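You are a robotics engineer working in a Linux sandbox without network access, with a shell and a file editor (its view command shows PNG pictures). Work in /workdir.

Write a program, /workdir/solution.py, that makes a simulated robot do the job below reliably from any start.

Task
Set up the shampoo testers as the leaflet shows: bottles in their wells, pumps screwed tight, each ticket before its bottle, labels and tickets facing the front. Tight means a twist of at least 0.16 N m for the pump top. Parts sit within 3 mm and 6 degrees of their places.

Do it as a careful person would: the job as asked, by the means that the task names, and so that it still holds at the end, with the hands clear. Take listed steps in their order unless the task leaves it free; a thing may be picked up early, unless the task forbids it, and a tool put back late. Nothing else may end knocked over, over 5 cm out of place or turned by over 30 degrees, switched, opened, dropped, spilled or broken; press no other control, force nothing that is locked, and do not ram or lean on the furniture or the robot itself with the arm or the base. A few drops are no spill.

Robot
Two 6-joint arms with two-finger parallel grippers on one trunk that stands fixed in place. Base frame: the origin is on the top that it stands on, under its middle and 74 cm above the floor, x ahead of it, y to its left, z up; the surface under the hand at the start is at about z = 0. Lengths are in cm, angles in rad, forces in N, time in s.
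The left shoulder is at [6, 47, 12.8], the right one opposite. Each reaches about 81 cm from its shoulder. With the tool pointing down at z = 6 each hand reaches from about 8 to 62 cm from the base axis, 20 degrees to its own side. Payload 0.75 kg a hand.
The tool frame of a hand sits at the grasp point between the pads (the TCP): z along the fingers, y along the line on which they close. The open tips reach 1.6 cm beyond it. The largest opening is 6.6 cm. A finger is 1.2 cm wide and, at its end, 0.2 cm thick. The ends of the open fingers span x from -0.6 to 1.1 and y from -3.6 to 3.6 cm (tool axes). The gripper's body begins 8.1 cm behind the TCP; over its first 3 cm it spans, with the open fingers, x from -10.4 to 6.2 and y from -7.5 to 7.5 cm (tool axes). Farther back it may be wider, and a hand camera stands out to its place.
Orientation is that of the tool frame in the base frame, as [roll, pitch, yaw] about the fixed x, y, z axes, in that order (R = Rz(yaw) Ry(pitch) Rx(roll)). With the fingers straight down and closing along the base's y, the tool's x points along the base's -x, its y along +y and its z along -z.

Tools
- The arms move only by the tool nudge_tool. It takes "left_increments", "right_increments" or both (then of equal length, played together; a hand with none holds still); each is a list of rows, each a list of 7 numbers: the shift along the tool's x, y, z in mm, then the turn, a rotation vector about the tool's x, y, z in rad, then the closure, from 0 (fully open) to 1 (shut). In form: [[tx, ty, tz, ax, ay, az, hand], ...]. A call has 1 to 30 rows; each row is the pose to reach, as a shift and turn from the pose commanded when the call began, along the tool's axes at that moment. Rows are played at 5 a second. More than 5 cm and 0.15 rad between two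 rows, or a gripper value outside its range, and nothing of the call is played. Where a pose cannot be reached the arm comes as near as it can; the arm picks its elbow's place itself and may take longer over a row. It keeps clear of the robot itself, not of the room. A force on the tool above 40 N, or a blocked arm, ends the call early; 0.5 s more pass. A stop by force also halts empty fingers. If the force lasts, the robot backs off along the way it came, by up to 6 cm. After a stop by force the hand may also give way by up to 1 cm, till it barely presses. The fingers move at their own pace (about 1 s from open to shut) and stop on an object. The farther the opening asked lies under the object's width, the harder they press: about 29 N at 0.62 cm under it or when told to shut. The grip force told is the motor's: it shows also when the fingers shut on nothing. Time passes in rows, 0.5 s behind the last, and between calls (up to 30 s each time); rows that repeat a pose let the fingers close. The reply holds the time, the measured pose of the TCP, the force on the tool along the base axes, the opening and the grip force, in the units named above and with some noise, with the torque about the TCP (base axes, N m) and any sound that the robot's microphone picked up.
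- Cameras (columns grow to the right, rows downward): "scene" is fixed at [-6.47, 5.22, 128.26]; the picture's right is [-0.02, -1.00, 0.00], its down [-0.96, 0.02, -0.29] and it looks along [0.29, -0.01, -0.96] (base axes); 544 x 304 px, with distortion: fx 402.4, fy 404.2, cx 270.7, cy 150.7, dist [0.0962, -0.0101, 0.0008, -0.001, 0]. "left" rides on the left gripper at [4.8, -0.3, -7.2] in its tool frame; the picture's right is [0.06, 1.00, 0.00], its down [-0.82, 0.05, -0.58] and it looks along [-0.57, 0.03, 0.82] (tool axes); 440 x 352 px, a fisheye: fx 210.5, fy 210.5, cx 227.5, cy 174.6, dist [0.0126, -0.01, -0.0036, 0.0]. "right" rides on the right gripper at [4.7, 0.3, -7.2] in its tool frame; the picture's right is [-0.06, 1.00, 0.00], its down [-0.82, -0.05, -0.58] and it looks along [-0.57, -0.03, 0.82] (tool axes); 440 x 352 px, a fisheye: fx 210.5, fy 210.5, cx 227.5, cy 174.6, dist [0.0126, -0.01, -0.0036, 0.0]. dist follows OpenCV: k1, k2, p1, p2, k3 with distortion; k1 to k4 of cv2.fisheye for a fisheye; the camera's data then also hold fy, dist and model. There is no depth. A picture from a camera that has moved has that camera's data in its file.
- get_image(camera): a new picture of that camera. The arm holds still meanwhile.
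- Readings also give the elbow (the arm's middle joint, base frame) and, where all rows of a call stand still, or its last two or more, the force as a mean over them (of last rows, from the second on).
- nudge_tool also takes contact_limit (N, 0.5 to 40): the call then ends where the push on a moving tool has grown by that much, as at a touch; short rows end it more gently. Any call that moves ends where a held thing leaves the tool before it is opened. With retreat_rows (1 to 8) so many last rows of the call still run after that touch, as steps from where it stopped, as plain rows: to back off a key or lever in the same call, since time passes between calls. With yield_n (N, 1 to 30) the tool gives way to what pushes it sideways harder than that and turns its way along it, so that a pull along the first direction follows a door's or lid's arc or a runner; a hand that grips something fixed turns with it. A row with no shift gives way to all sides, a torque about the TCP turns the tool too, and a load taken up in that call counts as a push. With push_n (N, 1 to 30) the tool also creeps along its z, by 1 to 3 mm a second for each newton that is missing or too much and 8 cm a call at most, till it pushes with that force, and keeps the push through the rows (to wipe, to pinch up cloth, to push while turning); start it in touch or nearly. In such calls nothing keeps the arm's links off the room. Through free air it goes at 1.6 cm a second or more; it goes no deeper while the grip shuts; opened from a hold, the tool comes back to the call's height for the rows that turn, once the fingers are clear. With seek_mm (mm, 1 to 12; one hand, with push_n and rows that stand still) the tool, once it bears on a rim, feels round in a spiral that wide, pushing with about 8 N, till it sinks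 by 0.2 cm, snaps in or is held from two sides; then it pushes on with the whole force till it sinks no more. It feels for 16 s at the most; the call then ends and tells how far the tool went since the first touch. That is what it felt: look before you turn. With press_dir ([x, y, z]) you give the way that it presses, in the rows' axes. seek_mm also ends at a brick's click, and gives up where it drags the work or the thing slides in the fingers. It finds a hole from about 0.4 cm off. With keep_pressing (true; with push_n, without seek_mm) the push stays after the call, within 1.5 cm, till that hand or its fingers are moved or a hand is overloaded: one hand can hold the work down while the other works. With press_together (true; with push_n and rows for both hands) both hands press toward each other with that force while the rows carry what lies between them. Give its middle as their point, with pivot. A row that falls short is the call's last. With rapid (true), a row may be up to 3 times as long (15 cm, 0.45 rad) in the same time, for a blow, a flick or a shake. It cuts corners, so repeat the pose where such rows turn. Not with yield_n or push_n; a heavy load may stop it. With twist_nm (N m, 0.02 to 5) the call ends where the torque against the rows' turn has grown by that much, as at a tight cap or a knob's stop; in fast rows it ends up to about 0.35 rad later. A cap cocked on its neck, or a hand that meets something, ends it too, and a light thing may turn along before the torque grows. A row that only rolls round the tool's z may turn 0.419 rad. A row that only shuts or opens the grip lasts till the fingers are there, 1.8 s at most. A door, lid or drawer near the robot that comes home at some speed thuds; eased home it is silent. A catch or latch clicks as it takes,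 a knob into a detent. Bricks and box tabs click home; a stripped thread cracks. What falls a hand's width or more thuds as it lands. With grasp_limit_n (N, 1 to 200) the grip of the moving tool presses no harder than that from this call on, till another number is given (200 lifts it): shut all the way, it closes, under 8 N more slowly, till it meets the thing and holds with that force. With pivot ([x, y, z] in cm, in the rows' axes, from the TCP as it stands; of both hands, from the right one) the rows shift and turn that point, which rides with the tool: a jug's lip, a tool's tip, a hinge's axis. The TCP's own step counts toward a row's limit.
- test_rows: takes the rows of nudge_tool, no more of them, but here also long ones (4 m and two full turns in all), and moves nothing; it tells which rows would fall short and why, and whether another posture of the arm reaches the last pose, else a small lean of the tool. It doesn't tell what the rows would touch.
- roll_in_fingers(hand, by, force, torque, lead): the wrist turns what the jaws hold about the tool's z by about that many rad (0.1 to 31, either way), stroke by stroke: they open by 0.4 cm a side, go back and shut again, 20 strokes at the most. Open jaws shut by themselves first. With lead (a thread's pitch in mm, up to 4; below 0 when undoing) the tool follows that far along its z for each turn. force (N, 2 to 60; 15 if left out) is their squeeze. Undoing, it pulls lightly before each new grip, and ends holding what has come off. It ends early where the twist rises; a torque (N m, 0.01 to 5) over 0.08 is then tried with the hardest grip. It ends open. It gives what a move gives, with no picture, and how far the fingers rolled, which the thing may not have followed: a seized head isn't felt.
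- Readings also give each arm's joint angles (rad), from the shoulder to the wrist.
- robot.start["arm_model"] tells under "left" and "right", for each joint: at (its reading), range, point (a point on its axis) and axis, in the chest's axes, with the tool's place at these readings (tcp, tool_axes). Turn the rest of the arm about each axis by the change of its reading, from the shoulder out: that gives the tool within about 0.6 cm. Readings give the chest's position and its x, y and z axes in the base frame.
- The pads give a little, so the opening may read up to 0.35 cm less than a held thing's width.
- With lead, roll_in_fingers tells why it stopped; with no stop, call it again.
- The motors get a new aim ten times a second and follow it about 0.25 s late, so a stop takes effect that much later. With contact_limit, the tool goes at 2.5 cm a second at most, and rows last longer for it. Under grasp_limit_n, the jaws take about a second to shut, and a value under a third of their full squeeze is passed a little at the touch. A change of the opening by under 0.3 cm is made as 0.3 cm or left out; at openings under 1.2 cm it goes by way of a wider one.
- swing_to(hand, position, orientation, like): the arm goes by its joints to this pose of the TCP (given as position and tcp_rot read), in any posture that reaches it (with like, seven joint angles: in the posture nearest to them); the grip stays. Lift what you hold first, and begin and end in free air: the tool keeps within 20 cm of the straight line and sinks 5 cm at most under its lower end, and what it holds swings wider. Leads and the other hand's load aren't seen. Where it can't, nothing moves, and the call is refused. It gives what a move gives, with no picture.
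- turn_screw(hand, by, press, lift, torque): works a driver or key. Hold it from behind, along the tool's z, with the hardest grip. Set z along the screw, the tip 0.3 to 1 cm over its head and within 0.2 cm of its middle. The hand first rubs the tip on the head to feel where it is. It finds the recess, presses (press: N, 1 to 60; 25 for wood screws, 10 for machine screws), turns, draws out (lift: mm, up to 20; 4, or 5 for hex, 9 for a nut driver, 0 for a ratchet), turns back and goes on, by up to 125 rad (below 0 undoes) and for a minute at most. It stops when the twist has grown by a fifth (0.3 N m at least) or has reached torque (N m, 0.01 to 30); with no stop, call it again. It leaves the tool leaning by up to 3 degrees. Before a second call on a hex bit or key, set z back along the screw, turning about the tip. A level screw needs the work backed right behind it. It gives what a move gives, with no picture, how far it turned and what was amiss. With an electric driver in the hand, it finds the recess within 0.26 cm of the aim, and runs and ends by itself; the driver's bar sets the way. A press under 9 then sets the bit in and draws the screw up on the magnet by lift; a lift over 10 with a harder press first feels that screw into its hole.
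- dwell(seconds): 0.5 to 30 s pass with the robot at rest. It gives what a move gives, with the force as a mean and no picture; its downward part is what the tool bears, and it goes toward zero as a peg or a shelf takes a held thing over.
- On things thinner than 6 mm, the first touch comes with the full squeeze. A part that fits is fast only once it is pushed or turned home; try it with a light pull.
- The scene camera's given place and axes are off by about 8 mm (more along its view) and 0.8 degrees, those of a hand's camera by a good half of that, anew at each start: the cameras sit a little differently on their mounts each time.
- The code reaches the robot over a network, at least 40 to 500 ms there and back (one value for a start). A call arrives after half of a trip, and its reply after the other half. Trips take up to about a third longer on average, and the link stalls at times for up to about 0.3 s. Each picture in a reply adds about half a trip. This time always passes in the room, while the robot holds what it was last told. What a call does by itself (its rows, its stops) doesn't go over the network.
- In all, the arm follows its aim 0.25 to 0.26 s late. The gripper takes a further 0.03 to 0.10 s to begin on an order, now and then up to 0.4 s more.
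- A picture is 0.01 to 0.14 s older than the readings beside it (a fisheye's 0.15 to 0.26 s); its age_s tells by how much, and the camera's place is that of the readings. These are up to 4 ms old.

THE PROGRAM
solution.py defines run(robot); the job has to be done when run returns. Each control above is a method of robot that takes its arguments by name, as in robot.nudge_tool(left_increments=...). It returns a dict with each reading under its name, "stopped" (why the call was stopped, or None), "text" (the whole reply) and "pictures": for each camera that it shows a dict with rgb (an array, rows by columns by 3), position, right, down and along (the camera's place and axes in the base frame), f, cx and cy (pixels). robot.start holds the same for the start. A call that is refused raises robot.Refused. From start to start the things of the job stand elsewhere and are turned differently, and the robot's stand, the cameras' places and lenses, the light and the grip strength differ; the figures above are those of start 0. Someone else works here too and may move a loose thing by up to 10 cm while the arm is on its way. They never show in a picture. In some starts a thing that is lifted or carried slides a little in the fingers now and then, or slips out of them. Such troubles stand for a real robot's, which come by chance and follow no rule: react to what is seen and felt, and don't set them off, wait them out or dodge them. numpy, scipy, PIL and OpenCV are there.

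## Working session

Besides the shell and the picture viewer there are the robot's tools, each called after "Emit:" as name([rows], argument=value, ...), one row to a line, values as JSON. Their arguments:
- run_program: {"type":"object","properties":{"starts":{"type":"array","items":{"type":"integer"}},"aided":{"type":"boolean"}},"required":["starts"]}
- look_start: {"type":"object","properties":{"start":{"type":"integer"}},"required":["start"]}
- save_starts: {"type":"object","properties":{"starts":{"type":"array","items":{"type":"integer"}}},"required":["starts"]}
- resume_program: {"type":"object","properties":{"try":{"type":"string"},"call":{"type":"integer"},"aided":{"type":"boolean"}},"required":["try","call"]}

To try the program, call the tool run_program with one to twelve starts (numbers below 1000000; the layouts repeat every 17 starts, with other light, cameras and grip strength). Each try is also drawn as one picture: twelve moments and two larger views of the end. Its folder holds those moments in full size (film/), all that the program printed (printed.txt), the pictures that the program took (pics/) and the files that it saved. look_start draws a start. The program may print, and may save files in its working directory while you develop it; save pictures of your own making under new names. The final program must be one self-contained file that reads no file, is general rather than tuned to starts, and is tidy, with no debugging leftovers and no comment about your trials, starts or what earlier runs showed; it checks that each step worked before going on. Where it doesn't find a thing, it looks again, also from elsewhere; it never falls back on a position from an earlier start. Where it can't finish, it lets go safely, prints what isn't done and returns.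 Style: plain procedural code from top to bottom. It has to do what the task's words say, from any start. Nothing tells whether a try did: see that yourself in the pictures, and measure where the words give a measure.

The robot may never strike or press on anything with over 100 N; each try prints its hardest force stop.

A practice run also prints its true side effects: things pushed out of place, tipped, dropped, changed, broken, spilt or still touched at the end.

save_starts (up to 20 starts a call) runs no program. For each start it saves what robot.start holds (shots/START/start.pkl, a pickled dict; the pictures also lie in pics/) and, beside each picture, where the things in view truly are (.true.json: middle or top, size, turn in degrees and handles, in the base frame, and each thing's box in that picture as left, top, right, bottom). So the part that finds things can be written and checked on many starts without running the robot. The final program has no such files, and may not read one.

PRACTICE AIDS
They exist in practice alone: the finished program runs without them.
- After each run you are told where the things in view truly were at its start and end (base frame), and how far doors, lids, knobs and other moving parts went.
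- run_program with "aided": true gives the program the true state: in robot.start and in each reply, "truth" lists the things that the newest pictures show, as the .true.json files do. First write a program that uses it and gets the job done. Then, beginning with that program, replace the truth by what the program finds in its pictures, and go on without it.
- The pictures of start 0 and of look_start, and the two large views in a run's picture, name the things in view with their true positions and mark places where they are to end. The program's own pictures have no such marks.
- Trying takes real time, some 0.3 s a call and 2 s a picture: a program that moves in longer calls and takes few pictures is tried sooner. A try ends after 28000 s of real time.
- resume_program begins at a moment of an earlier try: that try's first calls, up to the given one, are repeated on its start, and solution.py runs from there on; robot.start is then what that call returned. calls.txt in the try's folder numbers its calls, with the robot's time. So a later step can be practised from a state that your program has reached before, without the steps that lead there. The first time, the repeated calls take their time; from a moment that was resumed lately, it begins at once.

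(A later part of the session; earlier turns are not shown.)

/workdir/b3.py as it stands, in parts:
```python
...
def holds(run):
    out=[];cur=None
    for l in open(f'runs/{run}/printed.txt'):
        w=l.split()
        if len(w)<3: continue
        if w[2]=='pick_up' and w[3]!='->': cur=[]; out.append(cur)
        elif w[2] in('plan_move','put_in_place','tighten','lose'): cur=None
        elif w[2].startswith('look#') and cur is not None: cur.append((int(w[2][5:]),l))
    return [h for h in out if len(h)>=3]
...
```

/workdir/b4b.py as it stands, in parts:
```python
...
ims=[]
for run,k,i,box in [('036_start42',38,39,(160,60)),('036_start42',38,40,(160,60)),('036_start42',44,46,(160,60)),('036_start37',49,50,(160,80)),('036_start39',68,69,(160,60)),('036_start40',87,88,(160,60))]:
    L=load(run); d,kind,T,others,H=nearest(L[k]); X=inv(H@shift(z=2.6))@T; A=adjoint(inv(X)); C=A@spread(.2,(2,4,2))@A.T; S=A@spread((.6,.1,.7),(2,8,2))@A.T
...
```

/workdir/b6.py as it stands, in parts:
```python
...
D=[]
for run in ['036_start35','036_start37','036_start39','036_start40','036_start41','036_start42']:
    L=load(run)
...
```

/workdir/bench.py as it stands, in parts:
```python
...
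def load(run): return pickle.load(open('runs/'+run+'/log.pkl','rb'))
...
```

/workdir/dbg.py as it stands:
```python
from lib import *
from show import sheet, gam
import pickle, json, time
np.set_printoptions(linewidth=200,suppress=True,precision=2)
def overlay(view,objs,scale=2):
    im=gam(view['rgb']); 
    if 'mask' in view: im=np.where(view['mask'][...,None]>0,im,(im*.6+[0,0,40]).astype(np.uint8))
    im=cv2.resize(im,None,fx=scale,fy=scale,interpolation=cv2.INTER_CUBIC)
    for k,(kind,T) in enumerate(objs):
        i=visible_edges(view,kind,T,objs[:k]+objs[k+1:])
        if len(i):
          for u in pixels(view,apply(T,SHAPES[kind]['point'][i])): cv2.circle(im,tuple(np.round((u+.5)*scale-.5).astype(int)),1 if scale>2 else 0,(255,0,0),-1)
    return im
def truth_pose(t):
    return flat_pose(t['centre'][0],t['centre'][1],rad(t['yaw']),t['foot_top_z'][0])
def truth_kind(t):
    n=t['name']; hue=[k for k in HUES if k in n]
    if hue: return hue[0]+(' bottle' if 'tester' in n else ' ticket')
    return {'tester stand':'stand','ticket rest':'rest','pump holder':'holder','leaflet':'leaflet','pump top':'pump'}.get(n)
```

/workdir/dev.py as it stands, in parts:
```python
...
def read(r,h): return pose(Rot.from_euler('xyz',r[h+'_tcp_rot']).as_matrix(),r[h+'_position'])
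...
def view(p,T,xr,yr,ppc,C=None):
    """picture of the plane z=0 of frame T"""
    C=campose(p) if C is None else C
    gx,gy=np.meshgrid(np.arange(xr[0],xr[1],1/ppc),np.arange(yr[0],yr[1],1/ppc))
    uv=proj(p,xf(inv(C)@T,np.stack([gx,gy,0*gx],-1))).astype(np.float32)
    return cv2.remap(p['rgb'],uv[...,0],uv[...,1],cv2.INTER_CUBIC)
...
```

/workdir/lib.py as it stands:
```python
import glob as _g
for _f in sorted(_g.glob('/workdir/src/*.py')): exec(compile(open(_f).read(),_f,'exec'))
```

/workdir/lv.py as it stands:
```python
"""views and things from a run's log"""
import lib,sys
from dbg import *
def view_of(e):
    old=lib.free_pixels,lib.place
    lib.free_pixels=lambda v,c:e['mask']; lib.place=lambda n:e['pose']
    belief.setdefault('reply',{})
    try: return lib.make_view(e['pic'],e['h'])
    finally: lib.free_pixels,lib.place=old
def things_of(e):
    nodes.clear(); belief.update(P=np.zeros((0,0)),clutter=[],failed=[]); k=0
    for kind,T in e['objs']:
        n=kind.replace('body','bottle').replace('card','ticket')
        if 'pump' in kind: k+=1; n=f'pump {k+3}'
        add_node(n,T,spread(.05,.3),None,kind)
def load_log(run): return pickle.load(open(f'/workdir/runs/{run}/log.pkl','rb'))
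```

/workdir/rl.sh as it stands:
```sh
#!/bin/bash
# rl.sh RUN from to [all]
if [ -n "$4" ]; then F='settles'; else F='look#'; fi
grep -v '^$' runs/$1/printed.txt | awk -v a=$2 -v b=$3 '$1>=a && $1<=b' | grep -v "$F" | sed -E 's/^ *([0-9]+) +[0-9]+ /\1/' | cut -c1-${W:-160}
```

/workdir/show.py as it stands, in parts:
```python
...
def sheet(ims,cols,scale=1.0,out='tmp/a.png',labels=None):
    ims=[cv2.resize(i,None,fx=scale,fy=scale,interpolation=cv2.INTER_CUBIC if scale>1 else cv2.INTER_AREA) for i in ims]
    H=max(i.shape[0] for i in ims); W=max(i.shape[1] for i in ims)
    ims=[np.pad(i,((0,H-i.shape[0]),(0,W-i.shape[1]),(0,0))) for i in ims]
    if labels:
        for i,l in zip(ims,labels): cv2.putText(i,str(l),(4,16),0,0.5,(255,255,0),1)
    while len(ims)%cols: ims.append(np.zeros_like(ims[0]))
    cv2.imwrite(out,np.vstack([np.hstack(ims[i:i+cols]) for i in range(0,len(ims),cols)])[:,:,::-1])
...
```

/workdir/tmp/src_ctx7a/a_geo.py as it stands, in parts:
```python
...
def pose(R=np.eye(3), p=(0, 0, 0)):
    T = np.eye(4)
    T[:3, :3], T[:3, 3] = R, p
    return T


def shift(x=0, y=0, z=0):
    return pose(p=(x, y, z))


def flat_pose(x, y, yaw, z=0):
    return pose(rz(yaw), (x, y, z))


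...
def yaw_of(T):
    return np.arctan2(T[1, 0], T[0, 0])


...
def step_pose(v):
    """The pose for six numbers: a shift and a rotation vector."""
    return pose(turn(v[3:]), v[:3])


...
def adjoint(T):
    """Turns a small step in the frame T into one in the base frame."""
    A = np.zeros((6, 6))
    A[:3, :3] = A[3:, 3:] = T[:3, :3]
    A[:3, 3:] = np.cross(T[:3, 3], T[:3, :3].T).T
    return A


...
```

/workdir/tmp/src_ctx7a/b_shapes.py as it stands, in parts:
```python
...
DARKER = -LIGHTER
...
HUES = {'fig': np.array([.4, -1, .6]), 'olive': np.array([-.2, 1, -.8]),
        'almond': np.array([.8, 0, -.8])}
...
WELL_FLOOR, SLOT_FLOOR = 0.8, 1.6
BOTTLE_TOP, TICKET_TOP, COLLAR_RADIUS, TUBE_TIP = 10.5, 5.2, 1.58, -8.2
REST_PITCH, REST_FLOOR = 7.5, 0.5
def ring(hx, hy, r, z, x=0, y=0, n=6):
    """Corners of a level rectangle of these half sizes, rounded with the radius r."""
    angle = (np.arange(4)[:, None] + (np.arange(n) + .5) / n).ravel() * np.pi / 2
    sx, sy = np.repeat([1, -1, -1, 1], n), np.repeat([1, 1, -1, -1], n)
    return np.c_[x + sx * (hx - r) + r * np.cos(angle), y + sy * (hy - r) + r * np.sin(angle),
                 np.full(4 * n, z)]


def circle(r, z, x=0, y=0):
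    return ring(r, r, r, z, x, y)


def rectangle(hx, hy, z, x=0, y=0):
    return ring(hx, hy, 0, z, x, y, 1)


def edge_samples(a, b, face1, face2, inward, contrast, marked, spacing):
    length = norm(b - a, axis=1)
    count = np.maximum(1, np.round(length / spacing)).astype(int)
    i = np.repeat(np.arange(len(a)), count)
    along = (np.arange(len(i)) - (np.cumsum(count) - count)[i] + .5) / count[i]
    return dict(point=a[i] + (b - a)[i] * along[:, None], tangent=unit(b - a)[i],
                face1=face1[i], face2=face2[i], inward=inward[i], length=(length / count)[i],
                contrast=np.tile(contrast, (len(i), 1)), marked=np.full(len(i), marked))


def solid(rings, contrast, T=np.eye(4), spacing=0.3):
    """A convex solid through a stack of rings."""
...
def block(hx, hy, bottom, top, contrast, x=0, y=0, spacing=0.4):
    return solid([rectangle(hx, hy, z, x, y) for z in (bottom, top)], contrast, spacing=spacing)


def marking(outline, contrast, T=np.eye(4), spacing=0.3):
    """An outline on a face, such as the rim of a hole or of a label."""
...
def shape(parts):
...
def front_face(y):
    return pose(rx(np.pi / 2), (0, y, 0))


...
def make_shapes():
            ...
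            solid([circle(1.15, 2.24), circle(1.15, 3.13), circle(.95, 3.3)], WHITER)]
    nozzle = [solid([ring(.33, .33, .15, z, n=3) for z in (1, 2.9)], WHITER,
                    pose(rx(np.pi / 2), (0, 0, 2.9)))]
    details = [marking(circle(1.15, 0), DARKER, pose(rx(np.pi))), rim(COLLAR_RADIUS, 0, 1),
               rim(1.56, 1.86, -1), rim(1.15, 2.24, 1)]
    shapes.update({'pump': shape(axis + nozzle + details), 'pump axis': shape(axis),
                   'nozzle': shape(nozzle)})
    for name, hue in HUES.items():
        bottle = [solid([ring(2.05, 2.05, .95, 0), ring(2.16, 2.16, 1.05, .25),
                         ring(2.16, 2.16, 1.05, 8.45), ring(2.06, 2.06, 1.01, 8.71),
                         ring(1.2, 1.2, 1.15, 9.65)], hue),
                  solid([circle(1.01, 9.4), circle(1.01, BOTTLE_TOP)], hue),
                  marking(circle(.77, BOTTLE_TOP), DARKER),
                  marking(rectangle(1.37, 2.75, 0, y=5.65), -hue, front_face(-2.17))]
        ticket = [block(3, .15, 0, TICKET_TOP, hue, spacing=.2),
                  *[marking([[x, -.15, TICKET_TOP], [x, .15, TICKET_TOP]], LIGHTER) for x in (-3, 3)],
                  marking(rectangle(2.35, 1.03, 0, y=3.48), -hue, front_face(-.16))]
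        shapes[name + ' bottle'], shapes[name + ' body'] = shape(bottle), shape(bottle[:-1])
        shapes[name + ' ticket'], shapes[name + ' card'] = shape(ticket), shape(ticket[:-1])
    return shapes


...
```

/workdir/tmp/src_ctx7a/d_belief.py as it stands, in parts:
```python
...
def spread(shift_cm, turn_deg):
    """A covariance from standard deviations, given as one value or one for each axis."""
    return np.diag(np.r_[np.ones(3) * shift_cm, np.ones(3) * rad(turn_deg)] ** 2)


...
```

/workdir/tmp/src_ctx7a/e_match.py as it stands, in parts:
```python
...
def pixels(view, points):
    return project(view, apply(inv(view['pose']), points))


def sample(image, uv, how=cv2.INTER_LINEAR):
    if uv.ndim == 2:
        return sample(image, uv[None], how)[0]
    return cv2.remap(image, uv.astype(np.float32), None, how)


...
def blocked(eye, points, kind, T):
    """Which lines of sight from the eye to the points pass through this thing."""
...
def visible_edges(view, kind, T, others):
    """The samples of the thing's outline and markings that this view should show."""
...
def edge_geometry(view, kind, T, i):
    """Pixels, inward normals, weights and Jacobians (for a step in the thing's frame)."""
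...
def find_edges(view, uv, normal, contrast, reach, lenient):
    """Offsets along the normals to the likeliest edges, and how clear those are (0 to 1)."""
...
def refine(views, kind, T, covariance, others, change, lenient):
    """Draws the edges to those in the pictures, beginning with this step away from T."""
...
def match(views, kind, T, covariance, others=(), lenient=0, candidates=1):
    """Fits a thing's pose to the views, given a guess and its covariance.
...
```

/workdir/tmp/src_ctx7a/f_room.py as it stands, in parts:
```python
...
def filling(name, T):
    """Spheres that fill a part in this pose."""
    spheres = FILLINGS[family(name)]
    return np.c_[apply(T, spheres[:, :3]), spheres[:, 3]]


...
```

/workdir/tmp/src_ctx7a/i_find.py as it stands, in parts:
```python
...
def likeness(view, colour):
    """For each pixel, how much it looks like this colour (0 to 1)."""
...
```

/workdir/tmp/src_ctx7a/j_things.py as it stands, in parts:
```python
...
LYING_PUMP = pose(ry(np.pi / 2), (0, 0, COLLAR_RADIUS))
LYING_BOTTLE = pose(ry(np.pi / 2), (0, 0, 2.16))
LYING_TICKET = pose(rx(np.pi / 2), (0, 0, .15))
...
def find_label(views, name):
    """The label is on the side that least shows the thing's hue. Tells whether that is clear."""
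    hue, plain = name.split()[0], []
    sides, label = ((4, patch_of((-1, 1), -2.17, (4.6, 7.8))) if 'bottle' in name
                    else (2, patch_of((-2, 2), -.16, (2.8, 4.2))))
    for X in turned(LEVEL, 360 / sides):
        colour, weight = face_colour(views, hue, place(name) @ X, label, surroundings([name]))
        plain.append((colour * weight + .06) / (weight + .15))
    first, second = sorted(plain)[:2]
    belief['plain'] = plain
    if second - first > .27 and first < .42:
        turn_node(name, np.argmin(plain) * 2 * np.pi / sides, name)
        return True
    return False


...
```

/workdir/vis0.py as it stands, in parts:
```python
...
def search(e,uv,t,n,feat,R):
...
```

View /workdir/tmp/a.png

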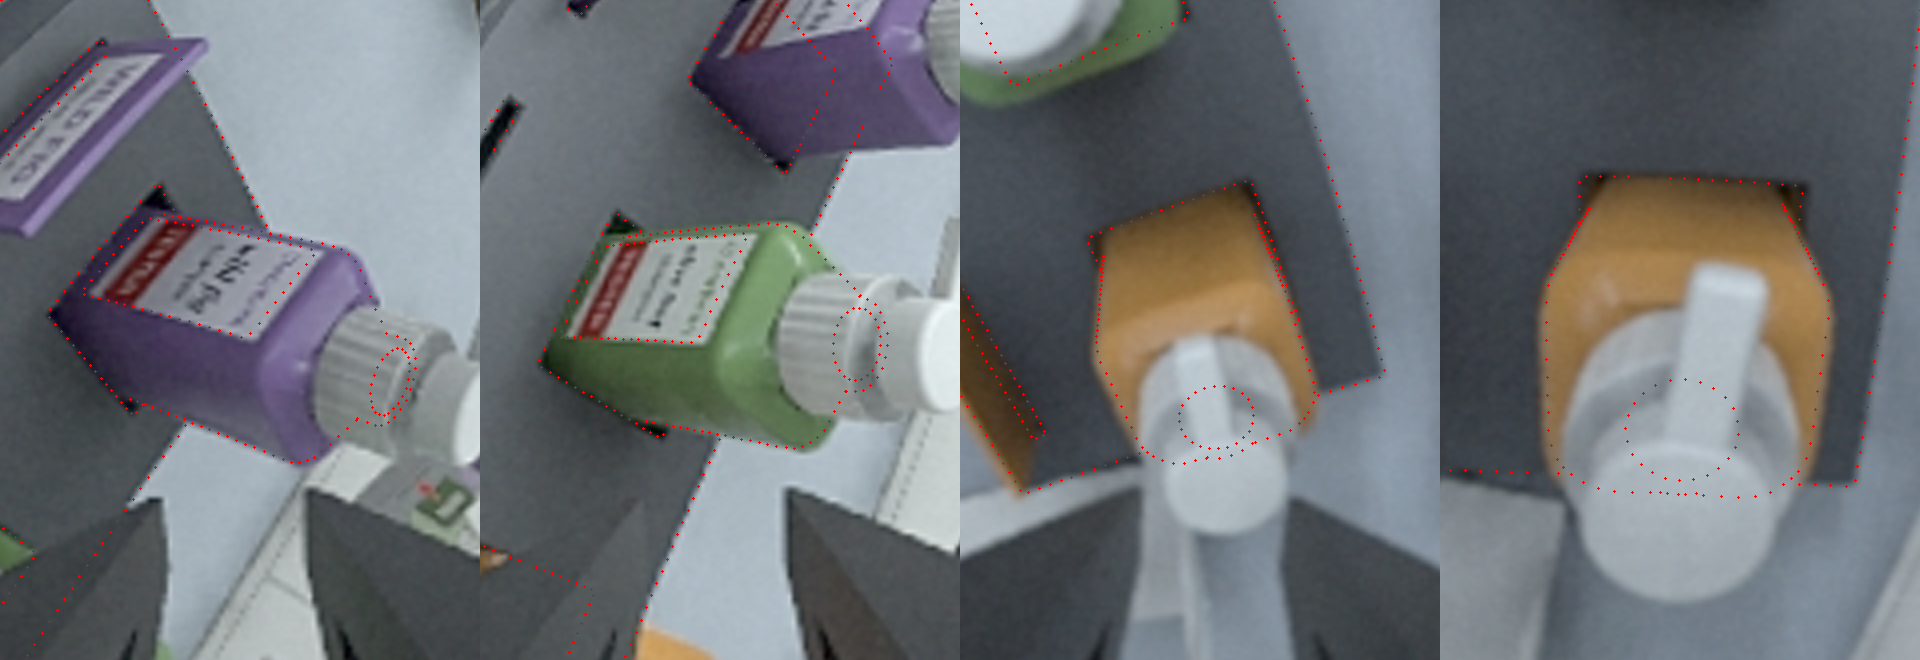

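```bash
cd /workdir && cat > t31.py <<'E'
from lv import *
import re,glob,random
data=[]
for run in [f'039_start{k}' for k in range(43,51)]:
    L=load_log(run); got=[]
    for line in open(f'runs/{run}/printed.txt'):
        m=re.search(r'look#(\d+) (.*)est\[(\S+) (\S+) (\S+) yaw(\S+) tilt(\d+)\] true\[(\S+) (\S+) foot(\S+) yaw(\S+) tilt(\d+)\]',line)
        if not m: continue
        names=[h for h in HUES if re.search(h+r' b\w*:',m[2])]
        if len(names)!=1 or 'tic' in m[2] or ' t:' in m[2] or ' ti:' in m[2] or m[12]!='0' or not re.search(r'stand:(7[2-9]|[89]\d)/\d+ ',m[2]): continue
        e=L[int(m[1])]; O=dict(e['objs']); k=names[0]+' bottle'
        if k not in O or abs(float(m[3])-float(m[8]))>.5: continue
        T=O['stand']@flat_pose(float(m[8]),float(m[9]),rad(float(m[11])),float(m[10]))
        got.append((view_of(e),k,T,[o for o in e['objs'] if o[0]!=k],float(m[10])))
    random.Random(0).shuffle(got); data+=got[:16]
print(len(data),'held',sum(d[4]>1 for d in data))
def build(p):
    for name,hue in HUES.items():
        w,r=p['w'],p['r']
        b=[solid([ring(w-.11,w-.11,r-.1,0),ring(w,w,r,.25),ring(w,w,r,p['z1']),ring(p['w2'],p['w2'],p['r2'],p['z2']),ring(p['w3'],p['w3'],p['w3']-.05,p['z3'])],hue),
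           solid([circle(p['rn'],9.4),circle(p['rn'],p['top'])],hue),marking(circle(p['rb'],p['top']),DARKER),
           marking(rectangle(p['lw'],(p['l2']-p['l1'])/2,0,y=(p['l1']+p['l2'])/2),-hue,front_face(-w-.01))]
        SHAPES[name+' bottle']=shape(b)
def score(p,free=False):
    build(p); s=0; dz=[]
    for v,k,T,others,_ in data:
        f=refine([v],k,T,spread((.08,.08,.5 if free else .03),(.3,.3,.6)),others,np.zeros(6),0)
        if not f['amount']: continue
        dz.append((f['T']-T)[2,3])
        i=visible_edges(v,k,f['T'],others); uv,n,w,J=edge_geometry(v,k,f['T'],i); off,cl=find_edges(v,uv,n,SHAPES[k]['contrast'][i],3,0)
        s+=(w*cl)@np.exp(-(off/.8)**2)/w.sum()
    return (s/len(data),np.percentile(dz,[10,50,90])) if free else s/len(data)
p=dict(w=2.16,r=1.05,z1=8.45,w2=2.06,r2=1.01,z2=8.71,w3=1.2,z3=9.65,rn=1.01,top=10.5,rb=.77,lw=1.37,l1=2.9,l2=8.4)
print(score(p,True)); best=score(p)
for step in (.16,.08,.04,.02):
  for rep in range(2):
    for key in p:
        for sg in (1,-1):
            q=dict(p); q[key]+=sg*step*(.35 if key in('w','lw','rn','rb','w2') else 1)
            if not(q['z1']<q['z2']<q['z3'] and q['w2']<q['w']): continue
            s=score(q)
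            if s>best+1e-4: p,best=q,s; break
    print(step,round(best,4),{k:round(v,2) for k,v in p.items()},flush=True)
print(score(p,True))
E
timeout 570 python t31.py
```

```text
128 held 12
(np.float64(0.6972312092921319), array([0.21, 0.37, 0.51]))
0.16 0.7167 {'w': 2.22, 'r': 1.05, 'z1': 8.45, 'w2': 2.12, 'r2': 1.01, 'z2': 8.71, 'w3': 1.2, 'z3': 9.65, 'rn': 1.07, 'top': 10.66, 'rb': 0.77, 'lw': 1.43, 'l1': 3.06, 'l2': 8.4}
0.16 0.7207 {'w': 2.22, 'r': 1.05, 'z1': 8.45, 'w2': 2.12, 'r2': 0.85, 'z2': 8.71, 'w3': 1.36, 'z3': 9.65, 'rn': 1.07, 'top': 10.66, 'rb': 0.77, 'lw': 1.43, 'l1': 3.06, 'l2': 8.4}
0.08 0.7334 {'w': 2.22, 'r': 1.13, 'z1': 8.53, 'w2': 2.12, 'r2': 0.85, 'z2': 8.71, 'w3': 1.36, 'z3': 9.65, 'rn': 1.04, 'top': 10.66, 'rb': 0.77, 'lw': 1.43, 'l1': 3.14, 'l2': 8.48}
0.08 0.7339 {'w': 2.22, 'r': 1.13, 'z1': 8.53, 'w2': 2.12, 'r2': 0.85, 'z2': 8.71, 'w3': 1.28, 'z3': 9.65, 'rn': 1.04, 'top': 10.66, 'rb': 0.77, 'lw': 1.43, 'l1': 3.14, 'l2': 8.48}
0.04 0.7342 {'w': 2.22, 'r': 1.13, 'z1': 8.53, 'w2': 2.12, 'r2': 0.85, 'z2': 8.71, 'w3': 1.28, 'z3': 9.65, 'rn': 1.04, 'top': 10.66, 'rb': 0.77, 'lw': 1.43, 'l1': 3.1, 'l2': 8.52}
0.04 0.7344 {'w': 2.22, 'r': 1.13, 'z1': 8.53, 'w2': 2.12, 'r2': 0.85, 'z2': 8.71, 'w3': 1.28, 'z3': 9.65, 'rn': 1.04, 'top': 10.66, 'rb': 0.77, 'lw': 1.43, 'l1': 3.1, 'l2': 8.56}
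0.02 0.7381 {'w': 2.22, 'r': 1.11, 'z1': 8.51, 'w2': 2.12, 'r2': 0.85, 'z2': 8.73, 'w3': 1.26, 'z3': 9.65, 'rn': 1.04, 'top': 10.64, 'rb': 0.78, 'lw': 1.43, 'l1': 3.1, 'l2': 8.56}
0.02 0.74 {'w': 2.22, 'r': 1.11, 'z1': 8.49, 'w2': 2.11, 'r2': 0.85, 'z2': 8.73, 'w3': 1.24, 'z3': 9.65, 'rn': 1.05, 'top': 10.62, 'rb': 0.78, 'lw': 1.43, 'l1': 3.1, 'l2': 8.56}
(np.float64(0.7539645112242057), array([-0.05,  0.01,  0.11]))
```

```bash
cd /workdir && python - <<'E'
p='src/b_shapes.py'; s=open(p).read()
s=s.replace("TUBE_TIP = 10.5, 5.2","TUBE_TIP = 10.6, 5.2")
s=s.replace("""[solid([ring(2.05, 2.05, .95, 0), ring(2.16, 2.16, 1.05, .25),
                         ring(2.16, 2.16, 1.05, 8.45), ring(2.06, 2.06, 1.01, 8.71),
                         ring(1.2, 1.2, 1.15, 9.65)], hue),
                  solid([circle(1.01, 9.4), circle(1.01, BOTTLE_TOP)], hue),
                  marking(circle(.77, BOTTLE_TOP), DARKER),
                  marking(rectangle(1.37, 2.75, 0, y=5.65), -hue, front_face(-2.17))]""",
"""[solid([ring(2.1, 2.1, 1, 0), ring(2.21, 2.21, 1.1, .25),
                         ring(2.21, 2.21, 1.1, 8.5), ring(2.11, 2.11, 1, 8.75),
                         ring(1.24, 1.24, 1.19, 9.65)], hue),
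                  solid([circle(1.05, 9.4), circle(1.05, BOTTLE_TOP)], hue),
                  marking(circle(.78, BOTTLE_TOP), DARKER),
                  marking(rectangle(1.43, 2.71, 0, y=5.81), -hue, front_face(-2.22))]""")
open(p,'w').write(s)
p='src/j_things.py'; s=open(p).read()
s=s.replace("(0, 0, 2.16))","(0, 0, 2.21))").replace("-2.17, (4.6, 7.8)","-2.22, (4.6, 7.8)")
open(p,'w').write(s)
E
grep -n "BOTTLE_TOP\|2\.1[67]" src/*.py | grep -v b_shapes
cat > t32.py <<'E'
"""collect ticket views with truth"""
from lv import *
import re,glob
data=[]
for run in [f'039_start{k}' for k in range(43,51)]+['036_start39','036_start40','036_start41','035_start34']:
    L=load_log(run)
    for line in open(f'runs/{run}/printed.txt'):
        m=re.search(r'look#(\d+) (.*)est\[(\S+) (\S+) (\S+) yaw(\S+) tilt(\d+)\] true\[(\S+) (\S+) foot(\S+) yaw(\S+) tilt(\d+)\]',line)
        if not m: continue
        names=[h for h in HUES if re.search(h+r' t\w*:',m[2])]
        if len(names)!=1 or int(m[12])>45: continue
        e=L[int(m[1])]; O=dict(e['objs']); k=names[0]+' ticket'
        if k not in O: continue
        t=rad(float(m[12])); v=view_of(e); others=[o for o in e['objs'] if o[0]!=k]
        cz=float(m[10])+2.6*np.cos(t)+3*np.sin(t)
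        Ts=[O['stand']@flat_pose(float(m[8]),float(m[9]),rad(float(m[11])),cz)@pose(ry(sg*t))@shift(z=-2.6) for sg in (1,-1)]
        fits=[match([v],k,T,spread((.1,.15,.1),(1,1,1)),others) for T in Ts]
        f=max(fits,key=lambda f:f['merit'])
        if not f['amount']: continue
        T=Ts[[g is f for g in fits].index(True)]
        held=e['mask'] is not None and norm((inv(e['pose'])@T@[0,0,5.2,1])[:3])<10.3
        data.append(dict(e=e,k=k,T=T,fit=f['T'],others=others,held=held,tag=f'{run[-2:]}:{m[1]}',q=f['quality'],stand=O['stand'],foot=float(m[10]),tilt=int(m[12])))
pickle.dump(data,open('tmp/tickets.pkl','wb')); print(len(data),sum(d['held'] for d in data))
print(np.percentile([d['q'] for d in data],[5,25,50,75]))
E
python t32.py
```

```text
138 77
[0.62 0.81 0.9  0.92]
```

```bash
cd /workdir && cat > t33.py <<'E'
from lv import *
D=[d for d in pickle.load(open('tmp/tickets.pkl','rb')) if d['held'] and d['foot']>2]
for d in D: d['v']=view_of(d['e'])
def build(rep,mark):
    for name,hue in HUES.items():
        card=block(3,.15,0,TICKET_TOP,hue,spacing=.2)
        short=abs(card['edges']['tangent'][:,1])>.9
        idx=np.repeat(np.arange(len(short)),1+rep*short)
        card['edges']={k:v[idx] for k,v in card['edges'].items()}
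        parts=[card]+[marking([[x,-.15,TICKET_TOP],[x,.15,TICKET_TOP]],LIGHTER) for x in (-3,3)]*mark+[marking(rectangle(2.35,1.03,0,y=3.48),-hue,front_face(-.16))]
        SHAPES[name+' ticket']=shape(parts)
A=adjoint(shift(z=-4.5)); A=adjoint(shift(z=4.5))
tight=A@spread((.15,.05,.15),(1,3,1))@A.T; slack=A@spread((.6,.12,.8),(2.5,9,2.5))@A.T
def trial(d,T,len_):
    v,k,o=d['v'],d['k'],d['others']
    fit=match([v],k,T,tight,o,len_,3)
    if fit['quality']<Q and fit['amount']>=12:
        mv=match([v],k,T,tight+slack,o,len_,6)
        if mv['merit']>fit['merit']+.08 and mv['quality']>.4: fit=mv
    return fit
for rep,mark,len_,Q in eval(sys.argv[1]):
    build(rep,mark); out=[]
    for scale in (1,3):
        rng=np.random.default_rng(1); E=[]
        for d in D:
            for _ in range(2):
                s=A@(rng.normal(size=6)*[.13*scale,.03,.13*scale,.01,rad(2.5*scale),.01])
                base=d['T'].copy(); X=inv(base)@d['fit']; base=base@pose(rx(np.arctan2(X[2,1],X[2,2]))@rz(yaw_of(X)),(0,X[1,3],0))
                f=trial(d,base@step_pose(s),len_); X=inv(d['T'])@f['T']
                E.append((abs(X[0,3]),abs(X[2,3]),abs(np.degrees(np.arctan2(X[0,2],X[2,2]))),f['quality']))
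        E=np.array(E); out.append(f"x {np.percentile(E[:,0],[50,75,90])} >.25:{(E[:,0]>.25).mean():.2f} z{np.percentile(E[:,1],[50,90])} t{np.percentile(E[:,2],[50,90]).round(1)} q{np.percentile(E[:,3],[5,50])}")
    print(rep,mark,len_,Q,len(D),'\n  ',out[0],'\n  ',out[1],flush=True)
E
(timeout 550 python t33.py "[(0,1,.6,.85),(0,1,0,.85)]" > tmp/o1 &  timeout 550 python t33.py "[(4,1,0,.85),(4,3,0,.95)]" > tmp/o2; wait); cat tmp/o1 tmp/o2
```

```text
0 1 0.6 0.85 75 
   x [0.09 0.21 0.36] >.25:0.19 z[0.08 0.27] t[1.  3.6] q[0.83 0.95] 
   x [0.3  0.56 0.84] >.25:0.55 z[0.23 0.63] t[3.9 9.9] q[0.74 0.91]
0 1 0 0.85 75 
   x [0.09 0.2  0.3 ] >.25:0.15 z[0.09 0.24] t[1.1 3.3] q[0.72 0.89] 
   x [0.19 0.45 0.73] >.25:0.43 z[0.22 0.57] t[2.8 8.9] q[0.72 0.88]
4 1 0 0.85 75 
   x [0.07 0.14 0.24] >.25:0.09 z[0.07 0.22] t[1.  3.3] q[0.75 0.9 ] 
   x [0.13 0.33 0.6 ] >.25:0.33 z[0.22 0.55] t[3.  8.9] q[0.7  0.89]
4 3 0 0.95 75 
   x [0.07 0.14 0.24] >.25:0.10 z[0.08 0.23] t[0.8 3.8] q[0.71 0.85] 
   x [0.15 0.37 0.59] >.25:0.34 z[0.23 0.55] t[2.7 8.7] q[0.63 0.83]
```

```bash
cd /workdir && cat src/c_arm.py | sed -n 1,82p; cat p1.py
```

```text
# ---------------------------------------------------------------- the arms' geometry
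# Joints: waist, shoulder, elbow, forearm roll, wrist pitch, wrist roll. The left arm mirrors
# the right one. Only postures with the elbow up and a positive wrist pitch are used.

MIRROR = {'left': -1, 'right': 1}
OTHER = {'left': 'right', 'right': 'left'}
SHOULDER = {'left': np.array([6, 47, 12.8]), 'right': np.array([6, -47, 12.8])}
UPPER_ARM, FOREARM, WRIST_TO_TCP, ELBOW_KINK = 30.594, 30.0, 19.98, 0.1974
JOINT_LOW = np.array([-1.0, -1.35, 0.38, -2.75, 0.22, -2.8])
JOINT_HIGH = np.array([2.2, 1.15, 2.9, 2.75, 2.1, 2.8])
FULL_OPENING = 6.6
DOWN = ry(np.pi)

# A finger from tip to root: z, half width along x, thickness along y.
FINGER = np.array([[1.6, .55, .25], [-1, 1.35, 1.3], [-4.3, 2.7, 2.45], [-5.6, 2.7, 2.6],
                   [-8, 2, 2.6]])
# Spheres (x, y, z, radius) that fill a finger, and the rest of the hand.
FINGER_SPHERES = np.array([[s * x, y, z, r] for s in (-1, 1) for x, y, z, r in [
    (.4, .12, 1.45, .17), (.48, .25, .85, .28), (.55, .42, .15, .42), (.68, .62, -.8, .62),
    (.95, .85, -2, .85), (1.3, 1.15, -3.5, 1.12), (1.5, 1.35, -5.2, 1.28), (.9, 1.4, -7, 1.3)]])
HAND_SPHERES = np.array(
    [[x, y, -9.1, 1.5] for x in (-.8, .8) for y in np.linspace(-6.3, 6.3, 7)]
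    + [[5.2, 0, -7.7, 1.3], [3.3, 0, -8.7, .8], [-1, 0, -11.5, 3.5], [-6, 0, -12.5, 2],
       [-10.4, 0, -11.7, 3.3], [0, 0, -15.5, 4.8], [0, 0, -20, 5.2]])


def links(side, q):
    """The tool's pose, the joints' axes and a point on each axis."""
    m = MIRROR[side]
    waist = rz(m * q[0])
    elbow = SHOULDER[side] + UPPER_ARM * waist @ ry(q[1] + ELBOW_KINK)[:, 2]
    forearm = waist @ ry(q[1] + q[2])
    wrist = elbow + FOREARM * forearm[:, 2]
    rolled = forearm @ rz(m * q[3])
    R = rolled @ ry(q[4]) @ rz(m * q[5])
    axes = np.array([[0, 0, m], waist[:, 1], waist[:, 1], m * forearm[:, 2], rolled[:, 1],
                     m * R[:, 2]])
    points = np.array([SHOULDER[side], SHOULDER[side], elbow, wrist, wrist, wrist])
    return pose(R, wrist + WRIST_TO_TCP * R[:, 2]), axes, points


def forward(side, q):
    return links(side, q)[0]


def inverse(side, T):
    """The joint angles for a pose of the tool; not-a-number where it is out of reach."""
    m = MIRROR[side]
    wrist = T[:3, 3] - WRIST_TO_TCP * T[:3, 2] - SHOULDER[side]
    cos = (wrist @ wrist - UPPER_ARM ** 2 - FOREARM ** 2) / (2 * UPPER_ARM * FOREARM)
    if abs(cos) > 1:
        return np.full(6, np.nan)
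    bend, waist = np.arccos(cos), np.arctan2(wrist[1], wrist[0])
    lean = (np.arctan2(np.hypot(wrist[0], wrist[1]), wrist[2])
            - np.arctan2(FOREARM * np.sin(bend), UPPER_ARM + FOREARM * cos))
    M = (rz(waist) @ ry(lean + bend)).T @ T[:3, :3]
    return np.array([m * waist, lean - ELBOW_KINK, bend + ELBOW_KINK,
                     m * np.arctan2(M[1, 2], M[0, 2]), np.arccos(np.clip(M[2, 2], -1, 1)),
                     m * np.arctan2(M[2, 1], -M[2, 0])])


def joint_room(q):
    """How far the nearest joint is from the end of its range; below 0 if out of reach."""
    return -1 if np.isnan(q[0]) else np.minimum(q - JOINT_LOW, JOINT_HIGH - q).min()


def hand_spheres(T, opening):
    """Spheres that fill the fingers and the rest of the hand, in this order."""
    finger = FINGER_SPHERES + [0, opening / 2, 0, 0]
    hand = np.concatenate([finger, finger * [1, -1, 1, 1], HAND_SPHERES])
    hand[:, :3] = apply(T, hand[:, :3])
    return hand


def arm_spheres(side, q, opening):
    T, _, points = links(side, q)
    along = np.arange(5)[:, None] / 5
    arm = np.concatenate([points[k] + along * (points[k + 1] - points[k]) for k in (2, 1)])
    radii = [6.5, 5, 3.5, 3.5, 4, 7, 4, 4, 4, 4.5]
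    return np.concatenate([hand_spheres(T, opening), np.column_stack([arm, radii])])
"""offline planner test on the found beliefs"""
import lib,sys
from dbg import *
def restore(st):
    a,b,V,tr=pickle.load(open(f'tmp/found{st}.pkl','rb')); nodes.clear(); nodes.update(a); belief.clear(); belief.update(b,failed=[])
    for s in MIRROR: nodes[s+' arm']['offsets']*=0
    for n in things():
        if 'pump' in n and nodes[n]['kind']!='pump': turn_node(n,pump_roll(place(n))+np.pi/2-rad(107),'pump')
        elif 'bottle' in n or 'ticket' in n: nodes[n]['kind']=n
    return V,tr
def brief(x):
    if x is None: return 'NONE'
    G=x['grasp']['T']; return f"{x['side'][0]}{np.degrees(np.arccos(-G[2,2])):.0f}w{x['grasp']['width']:.1f}c{x['cost']:.1f}"+('' if x['final'] else '>')
def follow(name,support,goals,early=False):
    out=[]
    for _ in range(4):
        plan=plan_move(name,support,goals)
        if early and plan and plan['final']: break
        out.append(brief(plan))
        if not plan: break
        add_node(name,plan['to'],spread(.1,1),plan['support'],nodes[name]['kind'])
        if plan['final']: break
    return ''.join(out) or '-'
if __name__=='__main__':
  for st in eval(sys.argv[1]):
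    restore(st); t=time.time(); out=[]
    for k,p in enumerate(PUMPS): out.append(follow(p,'stand',turned(shift((k-1)*9.5,WELL_Y,WELL_FLOOR+SEATED),15),True))
    out.append('B')
    for k,h in enumerate(HUES): out.append(follow(h+' bottle','stand',[shift((k-1)*9.5,WELL_Y,WELL_FLOOR)]))
    out.append('P')
    for h,p in zip(HUES,PUMPS): out.append(follow(p,h+' bottle',turned(shift(z=SEATED),15)))
    out.append('T')
    for k,h in enumerate(HUES): out.append(follow(h+' ticket','stand',[shift((k-1)*9.5,SLOT_Y,SLOT_FLOOR)]))
    print(st-17,' '.join(out),round(time.time()-t),flush=True)
```

```bash
cd /workdir && cat > t34.py <<'E'
from lv import *
import re
def hue_inside(view,kind,T,others):
    i=visible_edges(view,kind,T,others); i=i[~SHAPES[kind]['marked'][i]]
    if not len(i): return np.nan
    uv,normal,weight,_=edge_geometry(view,kind,T,i)
    return sample(likeness(view,kind.split()[0]),uv+2*normal)@weight/weight.sum()
R={}
for run in [f'039_start{k}' for k in range(43,51)]:
    L=load_log(run)
    for line in open(f'runs/{run}/printed.txt'):
        m=re.search(r'look#(\d+) (.*)',line)
        if not m: continue
        for h,p,q,a,bad in re.findall(r'(fig|olive|almond) ([bt])\w*:(\d+)/(\d+)(!?)',m[2]):
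            e=L[int(m[1])]; o=[o for o in e['objs'] if o[0].startswith(h) and (o[0].split()[1][0]=='b')==(p=='b')]
            if bad or not o: continue
            x=hue_inside(view_of(e),*o[0],[k for k in e['objs'] if k is not o[0]])
            R.setdefault(h+p,[]).append((round(float(x),2),f'{run[-2:]}:{m[1]}',int(q)))
for k,v in R.items(): v.sort(); print(k,len(v),np.percentile([a[0] for a in v],[10,50]),v[:9])
E
python t34.py
```

```text
figb 210 [0.12 0.56] [(0.0, '50:45', 80), (0.01, '43:48', 82), (0.01, '43:49', 79), (0.01, '45:43', 90), (0.01, '48:24', 93), (0.01, '48:45', 85), (0.01, '48:46', 81), (0.02, '50:44', 76), (0.03, '49:19', 86)]
oliveb 235 [0.22 0.66] [(0.0, '49:78', 68), (0.0, '49:79', 80), (0.01, '43:29', 92), (0.03, '50:25', 92), (0.03, '50:70', 78), (0.04, '44:70', 78), (0.04, '45:49', 82), (0.04, '47:68', 82), (0.05, '44:34', 85)]
almondb 203 [0.26 0.7 ] [(0.02, '47:87', 86), (0.04, '50:93', 79), (0.05, '45:106', 80), (0.05, '50:94', 78), (0.07, '46:34', 84), (0.07, '47:88', 81), (0.08, '45:107', 73), (0.09, '43:97', 79), (0.11, '43:96', 80)]
figt 62 [0.43 0.86] [(0.13, '44:105', 67), (0.23, '48:128', 84), (0.29, '49:121', 79), (0.32, '45:129', 79), (0.33, '44:141', 71), (0.34, '49:120', 91), (0.42, '49:152', 87), (0.49, '44:124', 69), (0.53, '49:122', 96)]
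olivet 67 [0.27 0.76] [(0.0, '49:130', 85), (0.0, '49:131', 71), (0.0, '49:132', 67), (0.0, '49:133', 66), (0.25, '49:128', 76), (0.26, '47:144', 74), (0.27, '49:127', 85), (0.27, '49:129', 80), (0.29, '44:125', 94)]
almondt 58 [0.65 0.93] [(0.44, '48:124', 98), (0.55, '49:9', 79), (0.61, '47:153', 69), (0.63, '48:122', 93), (0.64, '47:156', 70), (0.64, '48:123', 94), (0.65, '47:155', 69), (0.69, '47:154', 71), (0.71, '49:145', 91)]
```

```bash
cd /workdir && cat > t35.py <<'E'
from lv import *
ims=[]
for run,i,h in [('50',45,'fig'),('43',29,'olive'),('47',87,'almond'),('48',24,'fig')]:
    e=load_log('039_start'+run)[i]; v=view_of(e)
    ims.append(overlay(v,[o for o in e['objs'] if o[0].startswith(h+' b')],1)); ims.append(np.repeat(np.uint8(255*likeness(v,h))[...,None],3,2))
sheet(ims[::2]+ims[1::2],4,1)
E
python t35.py
```

```text
(no output)
```

View /workdir/tmp/a.png

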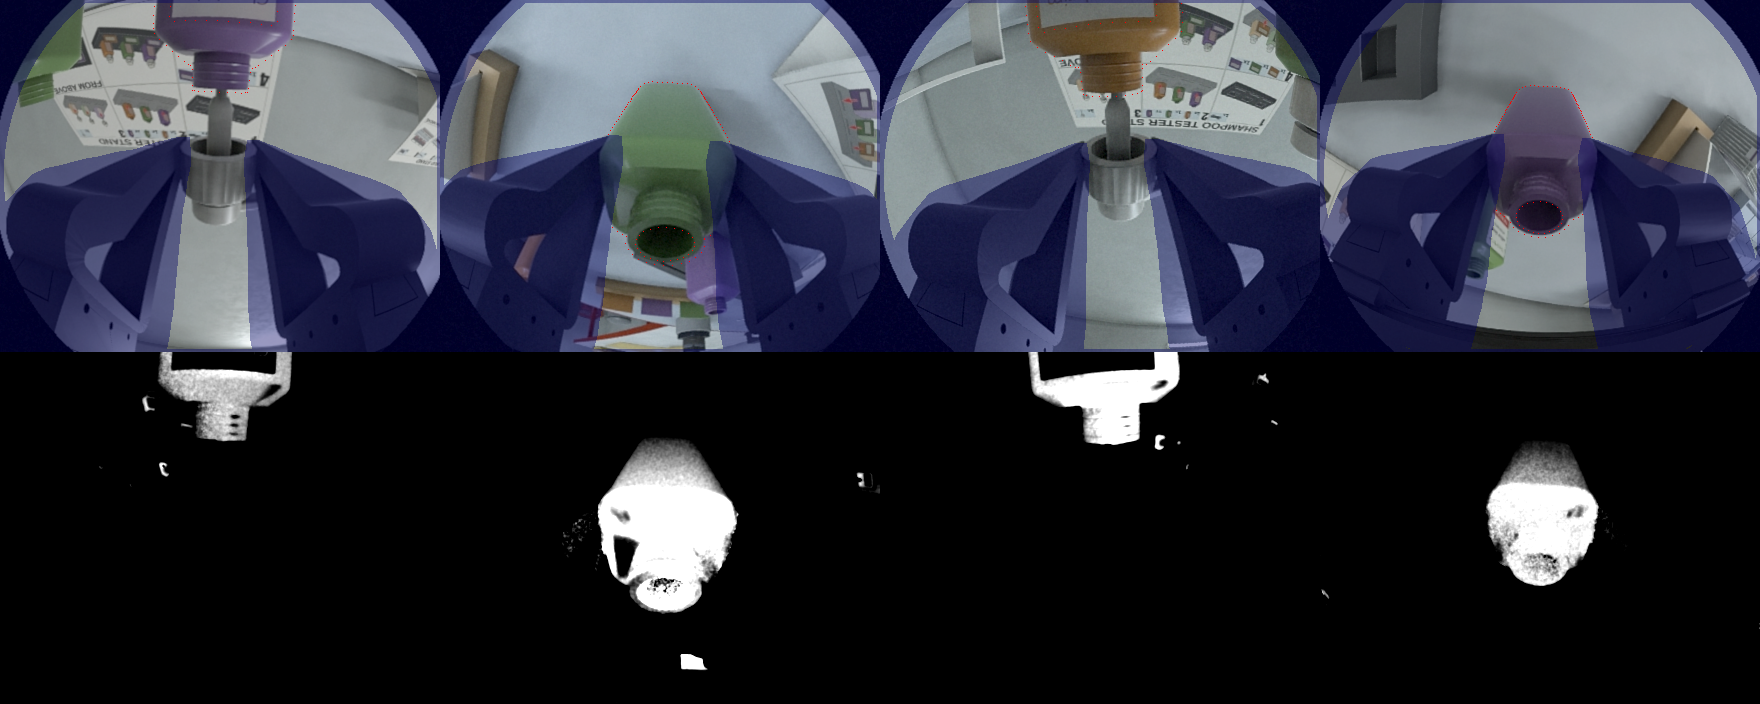

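```bash
cd /workdir && python - <<'E'
s=open('t34.py').read()
a=s.index('def hue_inside'); b=s.index('R={}')
s=s[:a]+'''def hue_inside(view,kind,T,others):
    points=filling(kind.replace('body','bottle').replace('card','ticket'),T)[:,:3]
    uv=pixels(view,points); free=sample(view['mask'],uv,cv2.INTER_NEAREST)>0
    for other in others: free&=~blocked(view['pose'][:3,3],points,*other)
    return (sample(likeness(view,kind.split()[0]),uv)@free+.5)/(free.sum()+1)
'''+s[b:]
open('t34.py','w').write(s)
E
python t34.py
```

```text
figb 210 [0.26 0.71] [(0.09, '49:68', 87), (0.1, '49:155', 91), (0.1, '49:56', 86), (0.1, '50:55', 84), (0.13, '48:48', 87), (0.17, '44:58', 88), (0.17, '45:75', 85), (0.18, '43:61', 86), (0.18, '46:99', 74)]
oliveb 235 [0.23 0.82] [(0.08, '47:77', 90), (0.1, '43:90', 92), (0.1, '44:79', 84), (0.11, '43:85', 84), (0.12, '47:73', 91), (0.12, '49:78', 68), (0.12, '50:83', 93), (0.13, '45:94', 81), (0.14, '44:83', 86)]
almondb 203 [0.31 0.8 ] [(0.1, '45:122', 48), (0.1, '47:122', 93), (0.12, '47:88', 81), (0.13, '43:101', 92), (0.16, '43:99', 92), (0.21, '49:47', 89), (0.22, '47:131', 95), (0.22, '48:96', 95), (0.23, '46:34', 84)]
figt 62 [0.33 0.85] [(0.06, '44:105', 67), (0.26, '49:152', 87), (0.28, '44:141', 71), (0.29, '45:129', 79), (0.29, '48:128', 84), (0.32, '47:93', 95), (0.33, '49:121', 79), (0.34, '43:133', 91), (0.34, '49:120', 91)]
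olivet 67 [0.19 0.65] [(0.02, '49:130', 85), (0.02, '49:131', 71), (0.02, '49:132', 67), (0.02, '49:133', 66), (0.08, '49:129', 80), (0.15, '49:127', 85), (0.15, '49:128', 76), (0.21, '47:144', 74), (0.31, '44:125', 94)]
almondt 58 [0.61 0.9 ] [(0.44, '43:135', 78), (0.49, '50:130', 98), (0.51, '48:124', 98), (0.55, '47:95', 96), (0.55, '49:154', 95), (0.6, '47:9', 93), (0.61, '43:10', 89), (0.61, '44:11', 94), (0.63, '48:9', 87)]
```

```bash
cd /workdir && grep -c 'lose' runs/039_start*/printed.txt | tr '\n' ' '; grep -h 'lose\|STOP\|TEXT\|go_to failed\|-> False' runs/039_start{43,47,48,50}/printed.txt | grep -v 'lower\|find ' | cut -c1-150; ls runs/039_start43/pics | head -5; ls runs/039_start43/pics | tail -3; python - <<'E'
from lv import *
import glob
for k in range(43,51):
    f=sorted(glob.glob(f'runs/039_start{k}/pics/*.true.json'))
    print(k,len(f))
    break
E
```

```text
runs/039_start43/printed.txt:0 runs/039_start44/printed.txt:1 runs/039_start45/printed.txt:2 runs/039_start46/printed.txt:3 runs/039_start47/printed.txt:1 runs/039_start48/printed.txt:0 runs/039_start49/printed.txt:2 runs/039_start50/printed.txt:0  527  1116   go_to failed right [ 20. -45.  27.] q [ 0.14 -0.71  2.03  0.    1.82  0.14]
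 527  1116   go_to failed right [ 20. -45.  27.] q [ 0.14 -0.71  2.03  0.    1.82  0.14]
 527  1116   go_to failed right [ 20. -45.  27.] q [ 0.14 -0.71  2.03  0.    1.82  0.14]
 527  1116   go_to failed right [ 20. -45.  27.] q [ 0.14 -0.71  2.03  0.    1.82  0.14]
 527  1116   go_to failed right [ 20. -45.  27.] q [ 0.14 -0.71  2.03  0.    1.82  0.14]
 527  1116   go_to failed right [ 20. -45.  27.] q [ 0.14 -0.71  2.03  0.    1.82  0.14]
 527  1116   go_to failed right [ 20. -45.  27.] q [ 0.14 -0.71  2.03  0.    1.82  0.14]
 527  1116   go_to failed right [ 20. -45.  27.] q [ 0.14 -0.71  2.03  0.    1.82  0.14]
 527  1116   go_to failed right [ 20. -45.  27.] q [ 0.14 -0.71  2.03  0.    1.82  0.14]
 527  1116   go_to failed right [ 20. -45.  27.] q [ 0.14 -0.71  2.03  0.    1.82  0.14]
 527  1116   go_to failed right [ 20. -45.  27.] q [ 0.14 -0.71  2.03  0.    1.82  0.14]
 527  1116   go_to failed right [ 20. -45.  27.] q [ 0.14 -0.71  2.03  0.    1.82  0.14]
 527  1116   lose pump 3 -> None 
 527  1116  tighten -> False 
 581  1246   study -> False 
 647  1415   study -> False 
000_left.json
000_left.png
000_right.json
000_right.png
000_scene.json
884_left.png
886_scene.json
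886_scene.png
43 0
```

```bash
cd /workdir && ./rl.sh 039_start47 440 720 | grep -v 'go_to failed right \[ 20\|roll ' | cut -c1-140; ./rl.sh 039_start47 515 530 all | grep -v 'go_to failed'
```

```text
453  see_nozzle True [1.25 0.49 3.  ] [0.01 0.05 9.36] yaw53 sum9.8 true[yaw49 top13.5 tilt0]
476  see_nozzle True [  1.32   0.44 -12.  ] [0.   0.03 9.17] yaw-101 sum12.5 true[yaw-103 top13.4 tilt0]
476 put_in_place pump 3 almond bottle
476  plan_move pump 3 almond bottle -> <right tilt90 w3.1 c2.2 final> (4s)
476  pick_up pump 3 <right tilt90 w3.1 c2.2 final>
483   settle 0.26 [ 0.08 -0.19  0.14]
495  put_down pump 3 <right tilt90 w3.1 c2.2 final>
505   settle 0.37 [-0.06 -0.13  0.33]
510   lower 3.4 -> True 3.04 Fz 0.5
520   lower 1.2 -> True 0.78 Fz 2.0
521   lower 0 -> False 0.69 Fz 9.4
526 tighten pump 3
527  see_nozzle False [  1.32   0.44 -12.  ] [-0.06  0.   10.37] yaw-118 sum0.0 true[yaw-121 top14.7 tilt6]
527  see_nozzle False [  1.32   0.44 -12.  ] [-0.06  0.   10.37] yaw-118 sum0.0 true[yaw-121 top14.7 tilt6]
527  see_nozzle False [  1.32   0.44 -12.  ] [-0.06  0.   10.37] yaw-118 sum0.0 true[yaw-121 top14.7 tilt6]
527  lose pump 3 -> None 
527 tighten -> False 
527 inspect 
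545 put_in_place fig bottle stand
545 put_in_place olive bottle stand
545 put_in_place almond bottle stand
545 put_in_place pump 1 fig bottle
545 tighten pump 1
550  see_nozzle True [0.98 0.51 0.  ] [-0.02  0.03  9.04] yaw94 sum15.9 true[yaw94 top13.4 tilt0]
550 put_in_place pump 2 olive bottle
550 tighten pump 2
554  see_nozzle True [1.07 0.43 0.  ] [-0.06  0.1   9.15] yaw-101 sum12.5 true[yaw-103 top13.4 tilt0]
554 put_in_place pump 3 almond bottle
571  recheck_fixtures  -> None 
571  find_fallen pump 3 True 0.53 [35.4   1.59  7.17] [-0.35 -0.18  0.92] (41s)
571  study pump 3
581  study -> False 
581  find pump 3 -> False (6s)
634  recheck_fixtures  -> None 
634  find_fallen pump 3 True 0.63 [  1.85 -42.74  10.97] [-0.18  0.93  0.32] (44s)
634  study pump 3
647  study -> False 
647  find pump 3 -> False (8s)
702  recheck_fixtures  -> None 
702  find_fallen pump 3 True 0.67 [35.28  0.35 11.36] [-0.1   0.07  0.99] (52s)
702  study pump 3
709 tighten pump 3
713  see_nozzle True [ 1.1   0.34 -3.  ] [-0.07 -0.13 10.37] yaw-119 sum-0.1 true[yaw-121 top14.7 tilt6]
517   look#88 pump 3:84/69 almond b:81/52 est[9.48 1.60 13.78 yaw-119 tilt2] 
520   lower 1.2 -> True 0.78 Fz 2.0
521   lower 0 -> False 0.69 Fz 9.4
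526   look#89 pump 3:72/85~0.3,4 est[-0.06 0.00 10.37 yaw-118 tilt3] 
526 tighten pump 3
527  see_nozzle False [  1.32   0.44 -12.  ] [-0.06  0.   10.37] yaw-118 sum0.0 true[yaw-121 top14.7 tilt6]
527  see_nozzle False [  1.32   0.44 -12.  ] [-0.06  0.   10.37] yaw-118 sum0.0 true[yaw-121 top14.7 tilt6]
527  see_nozzle False [  1.32   0.44 -12.  ] [-0.06  0.   10.37] yaw-118 sum0.0 true[yaw-121 top14.7 tilt6]
527  lose pump 3 -> None 
527 tighten -> False 
527 inspect 
530  look#90 stand:96/239 fig bott:82/70 est[-9.48 1.72 1.16 yaw-0 tilt0] true[-9.50 1.90 foot0.8 yaw-1 tilt0]
```

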